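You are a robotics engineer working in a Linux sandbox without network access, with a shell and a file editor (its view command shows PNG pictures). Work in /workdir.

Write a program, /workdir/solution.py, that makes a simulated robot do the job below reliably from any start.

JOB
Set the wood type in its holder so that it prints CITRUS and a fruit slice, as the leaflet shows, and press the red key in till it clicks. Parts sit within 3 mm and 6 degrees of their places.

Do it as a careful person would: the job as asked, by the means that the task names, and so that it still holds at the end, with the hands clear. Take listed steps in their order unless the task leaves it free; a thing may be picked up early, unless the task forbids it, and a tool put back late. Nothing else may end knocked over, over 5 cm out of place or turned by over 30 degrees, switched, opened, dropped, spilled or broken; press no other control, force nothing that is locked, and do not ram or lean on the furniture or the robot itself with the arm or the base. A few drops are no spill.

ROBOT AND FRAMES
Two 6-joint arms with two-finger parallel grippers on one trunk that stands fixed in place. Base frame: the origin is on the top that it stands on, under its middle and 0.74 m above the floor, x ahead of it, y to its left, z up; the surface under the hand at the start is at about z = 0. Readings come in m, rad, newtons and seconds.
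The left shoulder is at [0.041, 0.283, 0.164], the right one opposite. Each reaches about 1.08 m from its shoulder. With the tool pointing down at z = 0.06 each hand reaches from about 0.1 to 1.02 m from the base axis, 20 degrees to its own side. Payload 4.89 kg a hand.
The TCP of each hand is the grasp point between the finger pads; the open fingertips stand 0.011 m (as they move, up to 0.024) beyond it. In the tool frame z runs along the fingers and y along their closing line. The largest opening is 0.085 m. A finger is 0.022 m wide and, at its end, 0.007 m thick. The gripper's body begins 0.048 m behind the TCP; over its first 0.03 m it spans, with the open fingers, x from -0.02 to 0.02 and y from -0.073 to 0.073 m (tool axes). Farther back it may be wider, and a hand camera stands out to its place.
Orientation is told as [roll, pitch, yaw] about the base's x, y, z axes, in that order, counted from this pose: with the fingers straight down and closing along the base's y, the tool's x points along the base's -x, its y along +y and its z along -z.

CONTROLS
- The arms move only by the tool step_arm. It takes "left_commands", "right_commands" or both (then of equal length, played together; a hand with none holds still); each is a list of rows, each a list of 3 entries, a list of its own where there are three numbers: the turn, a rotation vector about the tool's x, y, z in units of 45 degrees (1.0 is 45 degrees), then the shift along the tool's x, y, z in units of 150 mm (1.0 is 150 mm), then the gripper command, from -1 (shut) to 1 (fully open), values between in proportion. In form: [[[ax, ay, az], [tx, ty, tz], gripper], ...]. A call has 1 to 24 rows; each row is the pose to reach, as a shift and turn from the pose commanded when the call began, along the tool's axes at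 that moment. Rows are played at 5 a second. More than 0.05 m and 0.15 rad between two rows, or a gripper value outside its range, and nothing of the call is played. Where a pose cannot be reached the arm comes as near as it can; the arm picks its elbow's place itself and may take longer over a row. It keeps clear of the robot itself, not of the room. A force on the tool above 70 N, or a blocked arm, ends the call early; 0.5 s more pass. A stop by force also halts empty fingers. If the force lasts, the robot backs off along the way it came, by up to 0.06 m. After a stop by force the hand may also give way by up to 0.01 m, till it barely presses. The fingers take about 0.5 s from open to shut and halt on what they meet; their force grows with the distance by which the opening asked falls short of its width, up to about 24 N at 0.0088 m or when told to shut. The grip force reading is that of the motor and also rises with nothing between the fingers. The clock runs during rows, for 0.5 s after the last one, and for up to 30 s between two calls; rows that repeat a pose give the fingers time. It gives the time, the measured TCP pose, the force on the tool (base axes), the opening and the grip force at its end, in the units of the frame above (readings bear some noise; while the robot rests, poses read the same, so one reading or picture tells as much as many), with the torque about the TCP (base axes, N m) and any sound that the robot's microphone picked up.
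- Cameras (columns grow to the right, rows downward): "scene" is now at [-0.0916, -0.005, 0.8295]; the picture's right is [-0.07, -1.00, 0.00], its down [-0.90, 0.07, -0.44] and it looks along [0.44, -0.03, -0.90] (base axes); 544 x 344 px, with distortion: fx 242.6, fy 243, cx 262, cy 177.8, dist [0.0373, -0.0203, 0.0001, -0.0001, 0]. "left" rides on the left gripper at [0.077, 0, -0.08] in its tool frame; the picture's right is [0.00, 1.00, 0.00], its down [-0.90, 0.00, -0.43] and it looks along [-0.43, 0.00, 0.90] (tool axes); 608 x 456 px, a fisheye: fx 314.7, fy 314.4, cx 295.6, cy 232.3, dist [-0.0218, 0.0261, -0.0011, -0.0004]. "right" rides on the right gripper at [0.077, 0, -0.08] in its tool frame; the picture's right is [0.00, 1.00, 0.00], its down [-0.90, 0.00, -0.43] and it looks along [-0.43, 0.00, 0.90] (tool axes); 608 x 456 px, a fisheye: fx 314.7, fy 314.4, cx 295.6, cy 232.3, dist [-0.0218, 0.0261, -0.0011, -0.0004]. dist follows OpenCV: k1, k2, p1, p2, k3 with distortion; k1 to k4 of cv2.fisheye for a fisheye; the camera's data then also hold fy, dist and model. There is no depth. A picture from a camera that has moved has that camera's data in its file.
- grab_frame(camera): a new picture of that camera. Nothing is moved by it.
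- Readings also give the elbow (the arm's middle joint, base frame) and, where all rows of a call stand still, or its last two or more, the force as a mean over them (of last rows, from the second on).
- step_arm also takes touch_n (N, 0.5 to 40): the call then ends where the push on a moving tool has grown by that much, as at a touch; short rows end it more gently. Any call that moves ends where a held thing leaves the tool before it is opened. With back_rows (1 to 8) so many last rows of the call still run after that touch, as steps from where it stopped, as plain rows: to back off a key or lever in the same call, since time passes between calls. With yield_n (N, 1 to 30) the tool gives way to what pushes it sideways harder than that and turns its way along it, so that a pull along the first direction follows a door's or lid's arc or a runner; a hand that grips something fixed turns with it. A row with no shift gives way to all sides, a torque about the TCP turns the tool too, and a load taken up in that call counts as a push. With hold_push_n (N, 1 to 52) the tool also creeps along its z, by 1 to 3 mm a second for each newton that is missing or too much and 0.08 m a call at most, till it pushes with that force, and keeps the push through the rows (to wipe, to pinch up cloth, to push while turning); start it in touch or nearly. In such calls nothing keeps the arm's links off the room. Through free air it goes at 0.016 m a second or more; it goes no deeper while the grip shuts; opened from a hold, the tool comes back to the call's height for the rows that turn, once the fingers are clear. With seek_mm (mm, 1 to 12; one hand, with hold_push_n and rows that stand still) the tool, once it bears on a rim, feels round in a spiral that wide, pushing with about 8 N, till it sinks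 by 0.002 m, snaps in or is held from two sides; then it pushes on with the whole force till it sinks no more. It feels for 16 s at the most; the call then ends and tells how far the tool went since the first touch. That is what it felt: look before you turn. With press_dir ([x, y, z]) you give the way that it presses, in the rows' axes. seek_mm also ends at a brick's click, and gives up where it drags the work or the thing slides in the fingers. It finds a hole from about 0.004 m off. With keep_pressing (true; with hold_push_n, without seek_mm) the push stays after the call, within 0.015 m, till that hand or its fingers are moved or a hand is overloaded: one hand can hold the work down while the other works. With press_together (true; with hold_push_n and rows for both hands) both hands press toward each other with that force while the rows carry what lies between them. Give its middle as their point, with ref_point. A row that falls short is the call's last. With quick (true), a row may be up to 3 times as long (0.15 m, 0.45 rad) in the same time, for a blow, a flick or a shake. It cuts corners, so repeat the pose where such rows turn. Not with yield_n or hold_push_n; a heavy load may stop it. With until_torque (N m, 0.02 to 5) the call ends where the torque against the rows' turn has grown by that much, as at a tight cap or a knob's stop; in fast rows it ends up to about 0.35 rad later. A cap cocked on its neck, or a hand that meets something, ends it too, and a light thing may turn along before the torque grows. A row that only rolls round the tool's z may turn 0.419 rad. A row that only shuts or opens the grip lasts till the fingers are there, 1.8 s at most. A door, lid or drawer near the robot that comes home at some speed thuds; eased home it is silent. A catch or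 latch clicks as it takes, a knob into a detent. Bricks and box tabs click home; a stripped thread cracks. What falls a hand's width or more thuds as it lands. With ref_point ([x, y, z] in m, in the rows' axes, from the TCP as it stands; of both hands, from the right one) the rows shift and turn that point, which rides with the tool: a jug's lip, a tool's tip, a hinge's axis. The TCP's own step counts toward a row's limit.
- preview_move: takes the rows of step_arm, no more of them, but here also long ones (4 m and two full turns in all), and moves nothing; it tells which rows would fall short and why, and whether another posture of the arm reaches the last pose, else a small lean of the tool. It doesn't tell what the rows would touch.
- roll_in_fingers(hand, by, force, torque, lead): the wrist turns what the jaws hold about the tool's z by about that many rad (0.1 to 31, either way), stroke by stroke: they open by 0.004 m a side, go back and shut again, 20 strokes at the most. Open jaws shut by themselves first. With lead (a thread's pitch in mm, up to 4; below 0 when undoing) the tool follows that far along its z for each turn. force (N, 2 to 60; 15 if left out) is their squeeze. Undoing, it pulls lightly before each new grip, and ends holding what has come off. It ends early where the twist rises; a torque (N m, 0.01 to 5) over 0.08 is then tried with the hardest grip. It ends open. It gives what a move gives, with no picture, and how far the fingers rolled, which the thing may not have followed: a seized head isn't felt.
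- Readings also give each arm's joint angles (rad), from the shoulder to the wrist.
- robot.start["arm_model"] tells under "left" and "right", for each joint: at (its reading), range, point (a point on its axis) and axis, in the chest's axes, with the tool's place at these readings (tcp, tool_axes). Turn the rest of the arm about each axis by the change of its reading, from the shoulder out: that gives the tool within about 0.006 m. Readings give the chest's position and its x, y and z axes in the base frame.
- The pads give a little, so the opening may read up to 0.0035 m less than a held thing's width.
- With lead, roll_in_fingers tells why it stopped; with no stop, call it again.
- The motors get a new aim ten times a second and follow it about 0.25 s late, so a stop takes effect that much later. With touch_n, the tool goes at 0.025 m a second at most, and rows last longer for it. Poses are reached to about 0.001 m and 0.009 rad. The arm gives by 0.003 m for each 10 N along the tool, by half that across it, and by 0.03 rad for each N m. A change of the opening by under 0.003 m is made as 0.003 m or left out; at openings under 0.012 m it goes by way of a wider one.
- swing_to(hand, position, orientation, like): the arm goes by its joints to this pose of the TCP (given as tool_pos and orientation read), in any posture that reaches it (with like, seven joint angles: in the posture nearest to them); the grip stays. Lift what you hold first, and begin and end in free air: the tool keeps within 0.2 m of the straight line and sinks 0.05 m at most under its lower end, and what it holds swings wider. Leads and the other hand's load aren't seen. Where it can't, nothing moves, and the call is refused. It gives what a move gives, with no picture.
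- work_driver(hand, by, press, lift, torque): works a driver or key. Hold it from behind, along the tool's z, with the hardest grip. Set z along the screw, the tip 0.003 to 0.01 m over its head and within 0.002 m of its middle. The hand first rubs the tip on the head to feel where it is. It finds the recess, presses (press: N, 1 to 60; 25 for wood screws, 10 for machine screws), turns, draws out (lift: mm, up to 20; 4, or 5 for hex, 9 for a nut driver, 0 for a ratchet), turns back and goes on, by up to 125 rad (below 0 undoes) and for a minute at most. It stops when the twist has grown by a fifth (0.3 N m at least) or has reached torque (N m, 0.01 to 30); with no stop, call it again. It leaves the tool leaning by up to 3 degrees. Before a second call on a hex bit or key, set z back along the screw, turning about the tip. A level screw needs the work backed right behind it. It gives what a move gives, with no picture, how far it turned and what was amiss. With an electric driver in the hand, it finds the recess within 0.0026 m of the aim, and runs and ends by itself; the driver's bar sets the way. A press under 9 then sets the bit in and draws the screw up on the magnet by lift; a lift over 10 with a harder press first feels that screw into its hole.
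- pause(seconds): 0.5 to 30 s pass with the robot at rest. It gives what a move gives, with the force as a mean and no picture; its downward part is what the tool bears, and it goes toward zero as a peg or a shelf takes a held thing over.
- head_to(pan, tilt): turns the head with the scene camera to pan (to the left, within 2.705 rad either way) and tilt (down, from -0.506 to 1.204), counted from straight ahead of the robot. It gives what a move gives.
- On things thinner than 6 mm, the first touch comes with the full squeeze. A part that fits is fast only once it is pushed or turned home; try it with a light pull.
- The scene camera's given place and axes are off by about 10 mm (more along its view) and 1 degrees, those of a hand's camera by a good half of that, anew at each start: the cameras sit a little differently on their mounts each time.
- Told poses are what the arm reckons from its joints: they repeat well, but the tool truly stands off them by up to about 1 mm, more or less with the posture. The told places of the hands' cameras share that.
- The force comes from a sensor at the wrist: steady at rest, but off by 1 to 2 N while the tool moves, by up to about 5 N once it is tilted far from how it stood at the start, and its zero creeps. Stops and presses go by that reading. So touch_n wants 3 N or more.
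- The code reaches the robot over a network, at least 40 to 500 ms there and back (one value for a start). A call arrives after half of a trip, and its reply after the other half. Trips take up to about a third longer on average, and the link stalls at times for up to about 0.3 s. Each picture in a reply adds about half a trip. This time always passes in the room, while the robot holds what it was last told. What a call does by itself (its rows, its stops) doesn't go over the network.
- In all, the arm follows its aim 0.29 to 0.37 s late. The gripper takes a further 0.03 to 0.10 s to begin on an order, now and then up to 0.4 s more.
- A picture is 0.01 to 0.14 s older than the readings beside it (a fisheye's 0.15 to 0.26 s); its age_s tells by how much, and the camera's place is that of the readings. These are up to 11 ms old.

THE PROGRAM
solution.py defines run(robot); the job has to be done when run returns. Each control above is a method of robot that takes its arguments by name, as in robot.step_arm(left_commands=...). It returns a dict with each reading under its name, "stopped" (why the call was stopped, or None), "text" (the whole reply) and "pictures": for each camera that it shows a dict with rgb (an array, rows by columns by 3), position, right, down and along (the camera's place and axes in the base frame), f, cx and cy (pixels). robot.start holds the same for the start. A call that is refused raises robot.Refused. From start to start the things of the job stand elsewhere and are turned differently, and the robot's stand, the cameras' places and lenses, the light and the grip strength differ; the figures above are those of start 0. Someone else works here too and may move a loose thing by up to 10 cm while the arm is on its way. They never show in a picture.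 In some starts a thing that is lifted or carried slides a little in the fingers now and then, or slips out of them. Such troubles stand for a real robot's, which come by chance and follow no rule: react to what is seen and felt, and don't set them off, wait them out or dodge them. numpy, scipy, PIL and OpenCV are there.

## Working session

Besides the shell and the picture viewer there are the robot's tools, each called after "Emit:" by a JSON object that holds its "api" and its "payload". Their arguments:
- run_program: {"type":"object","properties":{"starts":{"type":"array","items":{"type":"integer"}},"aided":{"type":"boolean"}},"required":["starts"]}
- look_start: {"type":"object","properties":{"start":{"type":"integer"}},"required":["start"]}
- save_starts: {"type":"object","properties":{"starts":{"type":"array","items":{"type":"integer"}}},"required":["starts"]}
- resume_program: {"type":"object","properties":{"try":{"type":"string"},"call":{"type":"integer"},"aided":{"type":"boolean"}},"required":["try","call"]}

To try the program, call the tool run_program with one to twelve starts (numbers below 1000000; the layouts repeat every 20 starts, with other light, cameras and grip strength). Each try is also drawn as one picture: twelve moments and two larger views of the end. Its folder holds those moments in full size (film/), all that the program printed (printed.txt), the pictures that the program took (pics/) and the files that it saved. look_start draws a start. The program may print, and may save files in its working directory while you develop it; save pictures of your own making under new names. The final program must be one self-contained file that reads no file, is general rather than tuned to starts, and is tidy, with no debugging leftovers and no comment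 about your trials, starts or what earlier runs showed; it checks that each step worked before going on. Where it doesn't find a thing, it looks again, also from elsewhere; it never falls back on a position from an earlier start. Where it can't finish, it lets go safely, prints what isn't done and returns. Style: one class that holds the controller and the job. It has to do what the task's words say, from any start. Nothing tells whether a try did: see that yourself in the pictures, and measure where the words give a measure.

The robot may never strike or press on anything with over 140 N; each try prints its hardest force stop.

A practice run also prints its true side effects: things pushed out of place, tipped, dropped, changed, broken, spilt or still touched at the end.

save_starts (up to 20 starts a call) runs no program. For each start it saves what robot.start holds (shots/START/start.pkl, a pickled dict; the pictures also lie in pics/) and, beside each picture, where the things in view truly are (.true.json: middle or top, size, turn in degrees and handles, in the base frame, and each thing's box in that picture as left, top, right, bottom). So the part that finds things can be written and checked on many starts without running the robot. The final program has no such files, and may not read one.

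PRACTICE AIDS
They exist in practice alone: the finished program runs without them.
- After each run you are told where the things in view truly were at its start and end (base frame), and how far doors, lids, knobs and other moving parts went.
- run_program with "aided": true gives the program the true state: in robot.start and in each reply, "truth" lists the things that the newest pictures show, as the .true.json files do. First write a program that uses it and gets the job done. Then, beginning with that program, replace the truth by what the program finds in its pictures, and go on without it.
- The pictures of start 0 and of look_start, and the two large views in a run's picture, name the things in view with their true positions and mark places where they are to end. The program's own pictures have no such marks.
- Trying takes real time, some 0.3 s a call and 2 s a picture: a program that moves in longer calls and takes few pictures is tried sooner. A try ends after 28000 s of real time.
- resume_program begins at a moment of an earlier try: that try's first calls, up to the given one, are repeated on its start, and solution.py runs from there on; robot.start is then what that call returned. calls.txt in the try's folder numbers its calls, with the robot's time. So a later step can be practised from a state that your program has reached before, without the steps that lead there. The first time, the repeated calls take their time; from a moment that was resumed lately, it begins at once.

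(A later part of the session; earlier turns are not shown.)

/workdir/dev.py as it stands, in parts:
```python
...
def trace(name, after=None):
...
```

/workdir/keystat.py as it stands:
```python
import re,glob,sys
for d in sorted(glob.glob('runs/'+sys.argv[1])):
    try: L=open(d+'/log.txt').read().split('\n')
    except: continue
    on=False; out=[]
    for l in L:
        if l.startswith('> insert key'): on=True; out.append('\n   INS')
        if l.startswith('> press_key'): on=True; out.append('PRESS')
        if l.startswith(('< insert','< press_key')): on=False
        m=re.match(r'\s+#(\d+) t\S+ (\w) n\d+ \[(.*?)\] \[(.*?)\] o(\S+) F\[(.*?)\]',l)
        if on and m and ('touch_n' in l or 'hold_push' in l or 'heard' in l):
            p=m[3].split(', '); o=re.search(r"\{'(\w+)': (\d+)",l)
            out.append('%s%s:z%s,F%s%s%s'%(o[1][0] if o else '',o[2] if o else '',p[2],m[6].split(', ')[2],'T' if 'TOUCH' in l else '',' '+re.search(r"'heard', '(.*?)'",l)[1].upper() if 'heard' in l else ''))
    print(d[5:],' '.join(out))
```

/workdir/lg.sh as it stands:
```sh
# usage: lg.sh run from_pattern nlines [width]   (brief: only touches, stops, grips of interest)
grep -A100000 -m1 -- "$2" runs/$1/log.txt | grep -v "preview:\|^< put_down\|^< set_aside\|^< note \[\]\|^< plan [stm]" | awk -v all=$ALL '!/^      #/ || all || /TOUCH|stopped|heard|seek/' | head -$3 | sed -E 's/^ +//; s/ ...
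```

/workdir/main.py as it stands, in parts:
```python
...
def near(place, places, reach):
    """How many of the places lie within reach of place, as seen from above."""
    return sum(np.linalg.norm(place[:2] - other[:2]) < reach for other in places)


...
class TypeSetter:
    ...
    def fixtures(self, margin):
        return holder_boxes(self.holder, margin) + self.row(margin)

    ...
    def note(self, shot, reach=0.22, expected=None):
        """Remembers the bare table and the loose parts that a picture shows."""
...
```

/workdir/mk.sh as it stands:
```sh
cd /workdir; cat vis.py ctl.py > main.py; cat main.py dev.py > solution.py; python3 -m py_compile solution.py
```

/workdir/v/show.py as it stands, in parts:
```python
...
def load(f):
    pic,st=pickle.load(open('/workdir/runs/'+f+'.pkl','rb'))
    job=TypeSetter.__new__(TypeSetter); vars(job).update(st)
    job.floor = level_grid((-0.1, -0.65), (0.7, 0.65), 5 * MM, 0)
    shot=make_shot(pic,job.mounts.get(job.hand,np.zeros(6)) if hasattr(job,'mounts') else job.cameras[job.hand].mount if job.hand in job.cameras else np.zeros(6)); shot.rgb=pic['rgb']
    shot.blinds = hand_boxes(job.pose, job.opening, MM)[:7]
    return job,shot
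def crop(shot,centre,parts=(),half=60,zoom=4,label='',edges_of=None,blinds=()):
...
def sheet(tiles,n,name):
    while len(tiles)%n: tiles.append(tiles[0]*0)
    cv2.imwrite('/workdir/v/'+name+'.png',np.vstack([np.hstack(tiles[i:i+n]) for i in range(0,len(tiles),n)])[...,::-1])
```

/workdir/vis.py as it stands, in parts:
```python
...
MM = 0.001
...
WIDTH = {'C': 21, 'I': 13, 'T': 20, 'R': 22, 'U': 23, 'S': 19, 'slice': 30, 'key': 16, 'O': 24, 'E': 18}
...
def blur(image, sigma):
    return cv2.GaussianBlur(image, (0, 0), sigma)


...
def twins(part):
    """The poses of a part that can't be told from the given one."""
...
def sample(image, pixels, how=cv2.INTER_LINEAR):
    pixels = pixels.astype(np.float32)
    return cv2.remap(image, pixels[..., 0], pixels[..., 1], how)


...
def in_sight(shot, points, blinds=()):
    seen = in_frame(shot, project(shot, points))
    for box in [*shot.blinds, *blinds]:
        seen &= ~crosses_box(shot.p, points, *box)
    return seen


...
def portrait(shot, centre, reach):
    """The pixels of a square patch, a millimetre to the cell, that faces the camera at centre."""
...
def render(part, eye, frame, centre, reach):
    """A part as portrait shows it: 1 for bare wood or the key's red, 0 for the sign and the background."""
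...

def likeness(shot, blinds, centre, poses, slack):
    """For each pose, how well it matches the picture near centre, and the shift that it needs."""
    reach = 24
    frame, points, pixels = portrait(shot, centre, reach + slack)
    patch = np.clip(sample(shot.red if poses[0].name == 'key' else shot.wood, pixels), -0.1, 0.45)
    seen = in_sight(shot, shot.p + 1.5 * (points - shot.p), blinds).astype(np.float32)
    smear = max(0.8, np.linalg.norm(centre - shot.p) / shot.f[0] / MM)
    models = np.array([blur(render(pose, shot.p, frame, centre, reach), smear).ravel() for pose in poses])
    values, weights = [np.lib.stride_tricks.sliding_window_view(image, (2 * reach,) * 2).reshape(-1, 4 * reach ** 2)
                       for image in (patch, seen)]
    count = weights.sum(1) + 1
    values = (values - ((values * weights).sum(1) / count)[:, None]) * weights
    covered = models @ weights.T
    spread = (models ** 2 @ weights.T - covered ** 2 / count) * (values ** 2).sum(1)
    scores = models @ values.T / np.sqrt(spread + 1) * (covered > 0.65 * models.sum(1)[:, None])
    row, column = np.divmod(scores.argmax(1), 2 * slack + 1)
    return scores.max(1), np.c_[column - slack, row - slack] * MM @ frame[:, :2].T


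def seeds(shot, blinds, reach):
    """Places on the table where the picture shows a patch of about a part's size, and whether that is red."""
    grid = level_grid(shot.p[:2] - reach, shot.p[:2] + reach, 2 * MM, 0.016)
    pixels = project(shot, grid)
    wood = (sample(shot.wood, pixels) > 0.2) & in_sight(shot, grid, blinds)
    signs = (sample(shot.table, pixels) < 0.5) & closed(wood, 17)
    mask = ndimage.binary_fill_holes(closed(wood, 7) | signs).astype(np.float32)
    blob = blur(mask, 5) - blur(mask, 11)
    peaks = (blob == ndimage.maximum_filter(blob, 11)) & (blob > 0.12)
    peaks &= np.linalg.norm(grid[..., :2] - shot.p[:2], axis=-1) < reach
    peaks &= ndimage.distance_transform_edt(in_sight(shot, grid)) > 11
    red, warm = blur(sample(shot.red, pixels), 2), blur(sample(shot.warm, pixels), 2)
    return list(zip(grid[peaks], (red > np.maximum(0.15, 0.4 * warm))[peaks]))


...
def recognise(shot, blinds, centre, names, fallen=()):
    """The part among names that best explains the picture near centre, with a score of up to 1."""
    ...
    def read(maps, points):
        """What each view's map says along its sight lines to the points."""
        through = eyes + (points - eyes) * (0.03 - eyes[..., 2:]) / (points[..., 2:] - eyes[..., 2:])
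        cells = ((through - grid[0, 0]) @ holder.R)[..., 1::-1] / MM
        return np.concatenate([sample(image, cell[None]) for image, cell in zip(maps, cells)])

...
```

```bash
cd /workdir && python3 sumlog.py '033_*' | fold -w 230; python3 keystat.py '033_*' | cut -c1-230; cat runs/033_*/printed.txt | head
```

```text
033_start58  | DROP [-121.0, -101.0] STRAYsc-0.08 move set  | DROP [21.0, 25.0] STRAYsc0.96 STRAYsc0.88 tip tip set  | DROP [-36.0, -79.0] STRAYsc-0.69 set seek  |  key: tip set  | DROP [-108.0, -12.0] STRAYsc0.82 free set INSERT-
FAIL tip tip set 'snap'#432 
033_start59  | DROP [54.0, -27.0] STRAYsc0.88 STRAYsc-0.01 set  |  T: set seek  | DROP [33.0, 28.0] STRAYsc-0.34 STRAYsc-0.32 STRAYsc-0.19 STRAYsc-0.20 STRAYsc-0.15 STRAYsc-0.28 move set  | DROP [-150.0, 35.0] STRAYsc0.45 set  |  
key: tip set  | DROP [-93.0, 11.0] STRAYsc-0.22 tip set INSERT-FAIL STRAYsc-0.16 tip tip STRAYsc-0.16 set 'snap'#646 
033_start60  | DROP [55.0, -15.0] STRAYsc0.74 free set seek  |  I: set MISS set  | DROP [-20.0, -35.0] STRAYsc-0.19 move tip set  |  U: set seek  | DROP [-40.0, 85.0] STRAYsc-0.47 set  |  key: tip set  | DROP [-105.0, 6.0] STRAYsc
-0.20 move tip set seek 'snap'#406 
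033_start61  | DROP [132.0, -91.0] STRAYsc0.93 set  | DROP [-33.0, 50.0] STRAYsc-0.32 move tip STOP#163[ the held thing left the tool ] STRAYsc0.92 set  |  slice: set OOR#242  | DROP [44.0, 78.0] STRAYsc0.52 move tip set seek  |  
key: move tip STOP#333[ the held thing left the tool ] STRAYsc-0.26 set  | DROP [-76.0, 18.0] STRAYsc0.86 free set seek 'snap'#406 
033_start62  | DROP [-216.0, 90.0] set seek  |  I: set seek  |  R: set STOP#119[ the held thing left the tool ] MISS STRAYsc-0.20 move tip set  | DROP [27.0, 61.0] STRAYsc-0.07 STRAYsc-0.15 set STOP#208[ the held thing left the to
ol ] MISS STRAYsc-0.11 set  | DROP [-23.0, 9.0] STRAYsc0.66 free set  |  key: tip set  | DROP [-91.0, -38.0] STRAYsc0.99 free STRAYsc-0.31 tip STOP#422[ the held thing left the tool ] STRAYsc-0.19 tip set 'snap'#472 
033_start63  | DROP [10.0, 44.0] STRAYsc0.66 set  |  I: set seek  |  T: set seek  | DROP [-27.0, 51.0] STRAYsc-0.10 tip set  | DROP [-47.0, 15.0] STRAYsc-0.17 set  |  key: tip set  | DROP [-5.0, 50.0] STRAYsc-0.29 move tip set STR
AYsc0.44 STRAYsc0.40 free STOP#428[ the held thing left the tool ] STRAYsc-0.05 set seek INSERT-FAIL STRAYsc-0.06 tip tip set 'snap'#539 
033_start58 
   INS t8:z56.2,F0.5 t4:z56.3,F0.7T t6:z56.3,F0.5T t6:z56.0,F1.3T 
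   INS t8:z61.0,F-1.6T t4:z61.1,F0.4T t6:z61.5,F1.2T PRESS t4:z69.8,F1.8T h14:z66.7,F10.5 h26:z64.9,F26.5 SNAP h26:z64.9,F26.5 h3:z65.1,F0.7
033_start59 
   INS t8:z56.3,F0.7 t4:z56.3,F0.2T t6:z56.4,F0.7T t6:z56.3,F0.7T 
   INS t8:z61.0,F-0.4T t4:z61.0,F0.7T t6:z61.1,F0.5T PRESS t4:z69.8,F0.4T h14:z65.5,F10.4 SNAP h14:z64.8,F13.8 h3:z64.9,F3.3
033_start60 
   INS t8:z65.4,F0.8T h8:z60.4,F1.4 t4:z60.4,F0.4T t6:z60.4,F0.2T PRESS t4:z68.9,F0.9T h14:z64.9,F12.9 SNAP h14:z64.9,F12.9 h3:z65.0,F3.1
033_start61 
   INS t8:z64.5,F0.8T h8:z60.0,F0.1 t4:z60.0,F0.3T t6:z60.1,F0.5T PRESS t4:z69.3,F0.9T h14:z64.8,F15.1 SNAP h14:z64.8,F12.8 h3:z64.9,F3.4
033_start62 
   INS t8:z60.6,F-1.1T t4:z60.6,F-0.4T t6:z60.3,F-0.6T PRESS t4:z69.8,F0.2T h14:z65.0,F14.1 SNAP h14:z65.0,F14.0 h3:z65.1,F2.3
033_start63 
   INS t8:z56.5,F1.0 t4:z56.4,F0.8T t6:z56.4,F2.1 t6:z62.6,F-1.1T PRESS t4:z64.6,F1.2T h14:z64.4,F15.2 h26:z64.3,F27.3 h38:z64.3,F38.9 h52:z64.2,F51.0 h3:z64.5,F3.9 
   INS t8:z64.8,F1.5T h8:z55.8,F1.7 t4:z55.8,F1.5T t6:z55.8,F1.2T t6:z55.7,F1.1T 
   INS t8:z60.5,F0.0T t4:z60.5,F0.4T t6:z60.8,F1.1T PRESS t4:z69.2,F1.1T h14:z68.0,F15.2 h26:z64.3,F27.2 SNAP h26:z64.3,F27.3 h3:z64.4,F3.5
```

```bash
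cd /workdir && sh lg.sh 033_start59 "set_part R" 600 400 | awk '/set_part U/{exit} {print}' | sed -E 's/< note.*(R@[^;]*).*/note \1/; s/< look shot //' | grep -v "^< note\|^< search" | cut -c1-130 | tr '\n' ' ' | fold -w 230
```

```text
> set_part R s139 note R@[390.2,2.6,10.0]/[0.0,0.0,110.2] sc0.96 su0.96]  > pick_up set R@[390.2,2.6,10.0]/[0.0,0.0,110.2] pose [390.9,0.7,35.1] [0.0,0.0,-70.0] open 44 < pick_up True  DROP [33.0,28.0] > lose R < lose None  > set_
aside > search_holder R 0.45 s147 s149 s151 s153 s155 s158 stray R@[259.5,-17.0,56.6]/[10.4,-9.3,85.2] sc-0.34 s161 s164 s167 s170 s173 s176 s179 s182 s185 s188 s191 s194 s197 > search_holder R 0.25 s200 s202 s204 s206 s208 s211 s
tray R@[259.9,-19.9,58.2]/[12.3,-9.4,83.9] sc-0.32 s214 s217 s220 s223 s226 s229 s232 s235 s238 s241 s244 s247 s250 > search_holder R 0.25 s253 s255 s257 s259 s261 s264 stray R@[256.7,-27.1,54.4]/[2.0,0.6,1.0] sc-0.19 note R@[453.
9,73.7,10.0]/[0.0,0.0,160.7] sc0.88 su0.96]  s268 > search_holder R 0.45 s270 s272 s274 s276 s278 s281 stray R@[256.3,-27.1,55.8]/[4.4,5.5,10.7] sc-0.20 s284 s287 s290 s293 s296 s299 s302 s305 s308 s311 s314 s317 s320 > search_hol
der R 0.25 s323 s325 s327 s329 s331 s334 stray R@[255.9,-33.3,55.0]/[1.8,5.3,0.8] sc-0.15 note R@[453.7,73.6,10.0]/[0.0,0.0,160.9] sc0.87 su0.99]  s338 > search_holder R 0.45 s340 s342 s344 s346 s348 s351 stray R@[254.2,-21.6,54.6
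]/[5.1,8.2,2.4] sc-0.28 note R@[453.8,73.6,10.0]/[0.0,0.0,160.6] sc0.88 su0.96]  > pick_up move R@[453.8,73.6,10.0]/[0.0,0.0,160.6] pose [453.8,73.6,30.6] [0.0,0.0,-19.0] open 44 < pick_up True  > put_down R@[360.0,-0.0,10.0]/[0.0
,0.0,-90.0] s360 #362 r n10 [360.4,0.6,30.5] [0.1,-0.1,90.2] o30.0 F[0.0,-0.7,0.8] t3  TOUCH  > set_aside s368 note R@[360.3,0.1,10.0]/[0.0,0.0,-89.5] sc0.94 su0.85]  > pick_up set R@[360.3,0.1,10.0]/[0.0,0.0,-89.5] pose [360.3,2.
1,35.1] [0.0,0.0,91.0] open 44 < pick_up True  > insert R #376 r n10 [264.1,12.7,57.0] [0.0,-0.5,85.9] o30.0 F[-1.3,2.1,-0.1] t4  TOUCH  #377 r n6 [264.1,12.8,56.5] [-0.1,-0.2,85.9] o30.0 F[-0.5,1.6,0.0] t6  TOUCH  #379 r n4 [264.
1,12.9,56.5] [-0.1,-0.2,85.9] o30.0 F[-1.0,0.4,0.2] t4  TOUCH  < insert True  s383 > is_set shot R align [-0.3,0.3,4.1] 0.93 < is_set True  < set_part None  
```

```bash
cd /workdir/v && cat > fd.py <<'E'
from show import *
tiles=[]
for n in (161,164,167,170,173,176,179,182,185,188,191,194,197,264,268,338):
    job,shot=load('033_start59/s%03d'%n)
    c=np.array([0.4538,0.0736,0.016])
    blinds=job.fixtures(1.5*MM)
    sd=[(np.round(s*1000),r) for s,r in seeds(shot,blinds,0.22) if np.linalg.norm(s[:2]-c[:2])<0.03]
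    p=recognise(shot,blinds,c,[n for n in WIDTH if n!='key'],{'R'})
    print(n,sd,np.round(shot.p,3),round(np.linalg.norm(shot.p[:2]-c[:2]),3),p and (p.name,np.round(p.p*1000,1),round(p.score,2),round(p.support,2)))
    tiles.append(crop(shot,c,[p] if p else [],half=60,zoom=2,label=str(n)))
sheet(tiles,6,'fd')
E
python3 fd.py
```

```text
161 [(array([451.,  71.,  16.]), np.False_)] [ 0.313 -0.019  0.282] 0.168 None
164 [(array([449.,  74.,  16.]), np.False_)] [0.303 0.1   0.282] 0.153 ('R', array([452.7,  72.5,  10. ]), np.float32(0.74), np.float64(0.95))
167 [] [0.165 0.001 0.297] 0.298 ('R', array([453.4,  73.2,  10. ]), np.float32(0.96), np.float64(1.0))
170 [] [ 0.303 -0.13   0.281] 0.253 None
173 [] [ 0.173 -0.142  0.3  ] 0.354 None
176 [] [0.117 0.084 0.301] 0.337 None
179 [] [ 0.185 -0.19   0.298] 0.376 None
182 [(array([449.,  74.,  16.]), np.False_)] [0.313 0.22  0.281] 0.203 None
185 [] [0.165 0.2   0.298] 0.315 ('C', array([452.8,  72.6,  10. ]), np.float32(0.95), np.float64(0.98))
188 [] [ 0.313 -0.239  0.281] 0.343 None
191 [] [0.182 0.266 0.301] 0.333 None
194 [] [0.297 0.324 0.281] 0.296 None
197 [] [ 0.286 -0.363  0.281] 0.468 None
264 [(array([444.,  76.,  16.]), np.False_)] [0.266 0.108 0.182] 0.191 ('R', array([453.6,  73. ,  10. ]), np.float32(0.84), np.float64(0.99))
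268 [(array([451.,  74.,  16.]), np.False_)] [0.381 0.1   0.169] 0.077 ('R', array([452.8,  72.6,  10. ]), np.float32(0.83), np.float64(0.98))
338 [(array([447.,  74.,  16.]), np.False_)] [0.355 0.108 0.144] 0.105 None
```

View /workdir/v/fd.png

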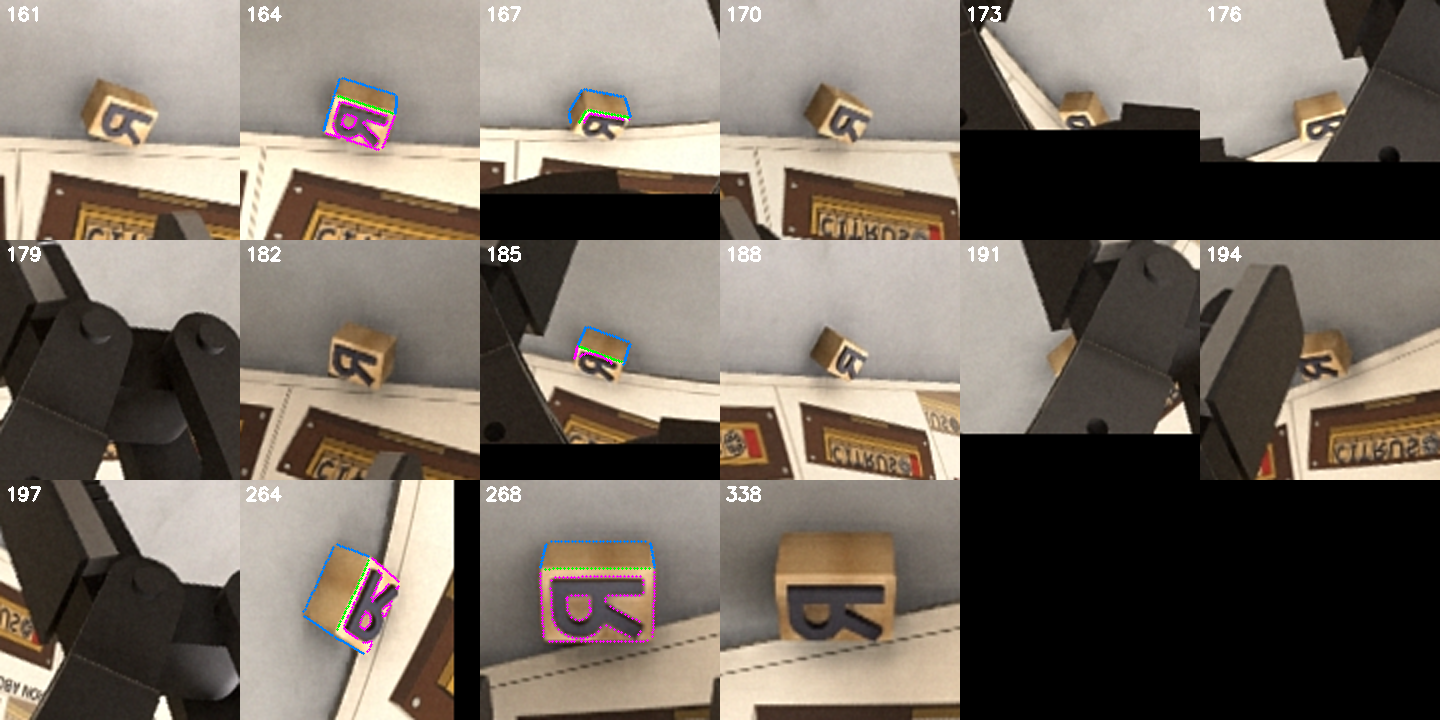

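```bash
cd /workdir/v && cat > ch.py <<'E'
from show import *
tiles=[]
rows=[]
for n in (161,164,182,264,268,338):
    job,shot=load('033_start59/s%03d'%n)
    c=np.array([0.4538,0.0736,0.012])
    fr,pts,px=portrait(shot,c,31)
    def im(a): return cv2.resize(cv2.applyColorMap(np.clip((a+0.1)/0.8*255,0,255).astype(np.uint8),cv2.COLORMAP_JET)[...,::-1],None,fx=3,fy=3,interpolation=0)
    w,l,wood=[sample(x,px) for x in (shot.warm,shot.light,shot.wood)]
    rows.append([cv2.resize(sample(shot.rgb,px),None,fx=3,fy=3),im(wood),im(w),im(w-0.5*np.maximum(l-0.9,0))])
sheet([r[k] for k in range(4) for r in rows],6,'fd')
E
python3 ch.py
```

```text
(no output)
```

View /workdir/v/fd.png

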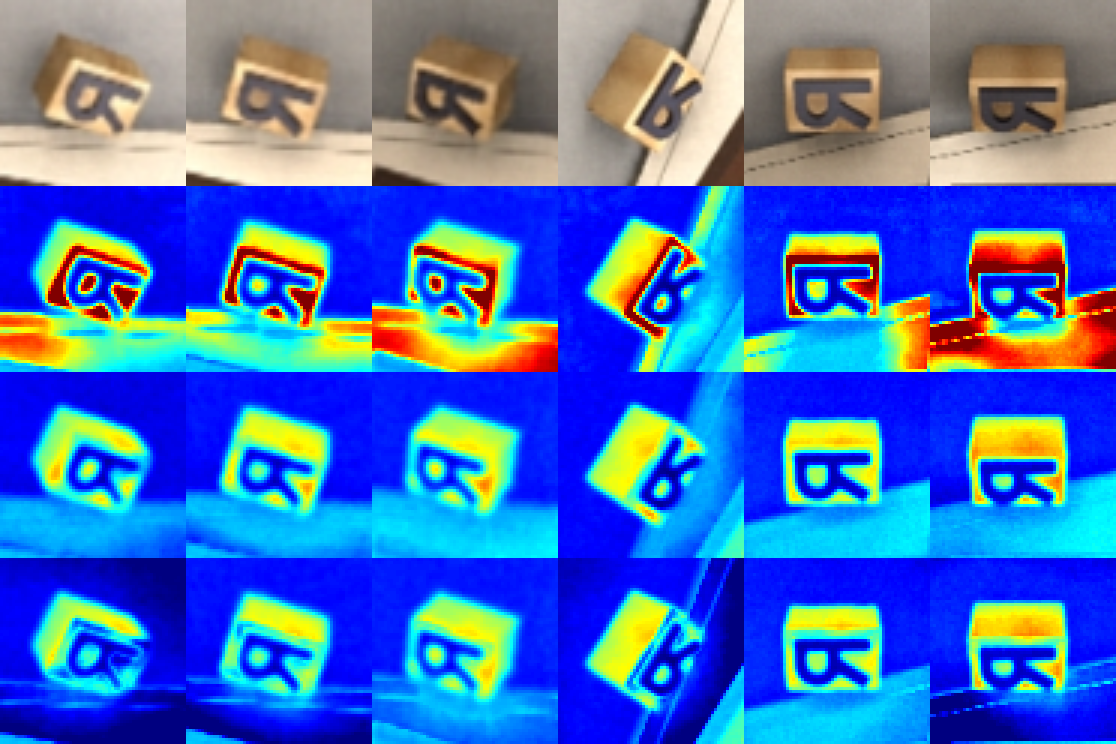

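```bash
cd /workdir && python3 - <<'E'
v=open('vis.py').read()
old=v[v.index('def likeness'):v.index('def seeds')]
new='''def likeness(shot, blinds, centre, poses, slack):
    """For each pose, how well it matches the picture near centre, and the shift that it needs."""
    reach = 24

    def windows(patch):
        return np.lib.stride_tricks.sliding_window_view(patch, (2 * reach,) * 2).reshape(-1, 4 * reach ** 2)

    frame, points, pixels = portrait(shot, centre, reach + slack)
    smear = max(0.8, np.linalg.norm(centre - shot.p) / shot.f[0] / MM)
    models = np.array([blur(render(pose, shot.p, frame, centre, reach), smear).ravel() for pose in poses])
    weights = windows(in_sight(shot, shot.p + 1.5 * (points - shot.p), blinds).astype(np.float32))
    count, covered = weights.sum(1) + 1, models @ weights.T
    spread, scores = models ** 2 @ weights.T - covered ** 2 / count, 0
    # Wood in glare shows by its brightness, and wood in front of paper by its colour alone.
    for image, least in [(shot.red, -0.1)] if poses[0].name == 'key' else [(shot.wood, -0.1), (shot.warm, 0.1)]:
        values = windows(np.clip(sample(image, pixels), least, 0.45))
        values = (values - ((values * weights).sum(1) / count)[:, None]) * weights
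        scores = np.maximum(scores, models @ values.T / np.sqrt(spread * (values ** 2).sum(1) + 1))
    scores *= covered > 0.65 * models.sum(1)[:, None]
    row, column = np.divmod(scores.argmax(1), 2 * slack + 1)
    return scores.max(1), np.c_[column - slack, row - slack] * MM @ frame[:, :2].T


'''
open('vis.py','w').write(v.replace(old,new))
E
sh mk.sh; cd v; python3 fd.py | cut -c1-200; cat > reg.py <<'E'
import glob,copy,time,importlib
from show import *
old=importlib.import_module(sys.argv[2])
fs=sorted(glob.glob('/workdir/runs/'+sys.argv[1]+'/s*.pkl'))[int(sys.argv[3])::int(sys.argv[4])]
same=0; T=[0,0]
for f in fs:
    f=f[14:-4]; out=[]
    for k,m in enumerate((old,main)):
        job,shot=load(f)
        if job.hand not in job.cameras: break
        job.__class__=m.TypeSetter; before=list(job.loose)
        t=time.process_time(); out.append(job.note(shot)); T[k]+=time.process_time()-t
    if len(out)<2: continue
    def eq(a,b): return a.name==b.name and np.linalg.norm(a.p-b.p)<0.003 and max(np.trace(t.R.T@b.R) for t in twins(a))>2.98
    for tag,A,B in (('lost',out[0],out[1]),('new ',out[1],out[0])):
        for a in A:
            if any(eq(a,b) for b in B): same+=0.5
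            else: print(f,tag,a.name,np.round(a.p*1000).tolist(),np.round(Rotation.from_matrix(a.R).as_euler('xyz')*57.3).tolist(),'%.2f %.2f'%(a.score,a.support),'OK' if any(eq(a,b) for b in before) else [b.name for b in before if near(a.p,[b.p],0.015)],flush=True)
print(len(fs),same,T)
E
(OMP_NUM_THREADS=1 timeout 560 python3 -W ignore reg.py '030_*' keep_033_main 0 3 > r1.txt 2>&1 &  OMP_NUM_THREADS=1 timeout 560 python3 -W ignore reg.py '033_*' keep_033_main 0 3 > r2.txt 2>&1; wait); cat r1.txt r2.txt
```

```text
161 [(array([451.,  71.,  16.]), np.False_)] [ 0.313 -0.019  0.282] 0.168 ('R', array([452.4,  73.3,  10. ]), np.float32(0.91), np.float64(0.96))
164 [(array([449.,  74.,  16.]), np.False_)] [0.303 0.1   0.282] 0.153 ('R', array([452.7,  72.5,  10. ]), np.float32(0.94), np.float64(0.95))
167 [] [0.165 0.001 0.297] 0.298 ('R', array([453.4,  73.2,  10. ]), np.float32(0.96), np.float64(1.0))
170 [] [ 0.303 -0.13   0.281] 0.253 ('R', array([452.4,  73.7,  10. ]), np.float32(0.89), np.float64(0.98))
173 [] [ 0.173 -0.142  0.3  ] 0.354 None
176 [] [0.117 0.084 0.301] 0.337 None
179 [] [ 0.185 -0.19   0.298] 0.376 None
182 [(array([449.,  74.,  16.]), np.False_)] [0.313 0.22  0.281] 0.203 ('R', array([452.6,  72.2,  10. ]), np.float32(0.91), np.float64(0.96))
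185 [] [0.165 0.2   0.298] 0.315 ('E', array([451.6,  73.1,  10. ]), np.float32(0.96), np.float64(1.0))
188 [] [ 0.313 -0.239  0.281] 0.343 ('R', array([452.3,  74.8,  10. ]), np.float32(0.84), np.float64(0.97))
191 [] [0.182 0.266 0.301] 0.333 None
194 [] [0.297 0.324 0.281] 0.296 ('R', array([452.5,  72.2,  10. ]), np.float32(0.88), np.float64(0.91))
197 [] [ 0.286 -0.363  0.281] 0.468 None
264 [(array([444.,  76.,  16.]), np.False_)] [0.266 0.108 0.182] 0.191 ('R', array([453.6,  73. ,  10. ]), np.float32(0.95), np.float64(0.99))
268 [(array([451.,  74.,  16.]), np.False_)] [0.381 0.1   0.169] 0.077 ('R', array([452.8,  72.6,  10. ]), np.float32(0.94), np.float64(0.98))
338 [(array([447.,  74.,  16.]), np.False_)] [0.355 0.108 0.144] 0.105 ('R', array([452.8,  72.4,  10. ]), np.float32(0.94), np.float64(0.93))
223 333.5 [120.53268135199998, 124.60341500299978]
033_start58/s225 new  S [200.0, -47.0, 10.0] [0.0, 0.0, 111.0] 0.88 0.98 OK
033_start59/s164 new  R [453.0, 72.0, 10.0] [0.0, 0.0, 161.0] 0.94 0.94 []
033_start59/s182 new  R [453.0, 72.0, 10.0] [0.0, 0.0, 161.0] 0.90 0.96 []
033_start59/s206 new  R [454.0, 74.0, 10.0] [0.0, 0.0, 161.0] 0.93 0.97 []
033_start59/s214 new  R [452.0, 73.0, 10.0] [0.0, 0.0, 161.0] 0.91 0.98 []
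033_start59/s264 new  R [454.0, 73.0, 10.0] [0.0, 0.0, 161.0] 0.96 0.99 []
033_start59/s287 new  R [452.0, 73.0, 10.0] [0.0, 0.0, 161.0] 0.92 0.98 []
033_start59/s338 new  R [453.0, 72.0, 10.0] [0.0, 0.0, 161.0] 0.95 0.92 []
033_start59/s351 new  R [454.0, 73.0, 10.0] [0.0, 0.0, 161.0] 0.95 1.00 []
202 267.5 [104.88452035700001, 108.30588807199987]
```

```bash
cd /workdir && sh mk.sh && cp main.py solution.py && cp main.py keep_034_main.py && python3 -c "import solution" && grep -n "#" solution.py | grep -v -- "-----" ; grep -n "open(\|print(\|truth\|pickle" solution.py; head -c 700 runs/033_start62/calls.txt; grep -c "left the tool" runs/033_start62/calls.txt; ls runs/033_start62 | grep -v pkl; du -sh runs; df -h /workdir | tail -1
```

```text
13:# A part's axes: x along the row, y toward the head of its letter, z toward its face.
19:# The holder: half length, half width and height of each outline. Its x points to the robot's right.
221:# An edge is (channel, points, tangents, falls), in the body's axes; the channel drops toward falls.
455:    # Wood in glare shows by its brightness, and wood in front of paper by its colour alone.
596:# A pose is [x, y, z, roll, pitch, yaw] of the TCP.
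1257:            # The key meets its catch only beside the left wall, and only right side up.
1336:        print(f'Not done: {trouble}. Still to set: {", ".join(ROW[len(job.placed):]) or "nothing"}.')
1 2.3 s step_arm
2 5.1 s step_arm
3 10.9 s step_arm
4 13.4 s step_arm
5 18.0 s step_arm
6 18.3 s grab_frame
7 22.0 s step_arm
8 22.3 s grab_frame
9 24.9 s step_arm
10 25.2 s grab_frame
11 28.1 s step_arm
12 28.4 s grab_frame
13 31.4 s step_arm
14 31.7 s grab_frame
15 34.9 s step_arm
16 35.2 s grab_frame
17 41.2 s step_arm
18 44.5 s step_arm
19 44.9 s grab_frame
20 49.3 s preview_move
21 55.1 s step_arm
22 57.3 s step_arm
23 57.5 s grab_frame
24 58.8 s preview_move
25 61.6 s step_arm
26 61.9 s grab_frame
27 63.2 s preview_move
28 66.0 s step_arm
29 66.3 s grab_frame
30 68.0 s preview_move
31 70.3 s step_arm
32 70.6 s grab_frame
33 71.5 s preview_move
34 74.0 s step_arm
35 74.3 s grab_frame
360
calls.txt
film
film.png
log.txt
pics
printed.txt
solution.py
4.3G	runs
/dev/vda        252G  5.7G   76G   7% /
```

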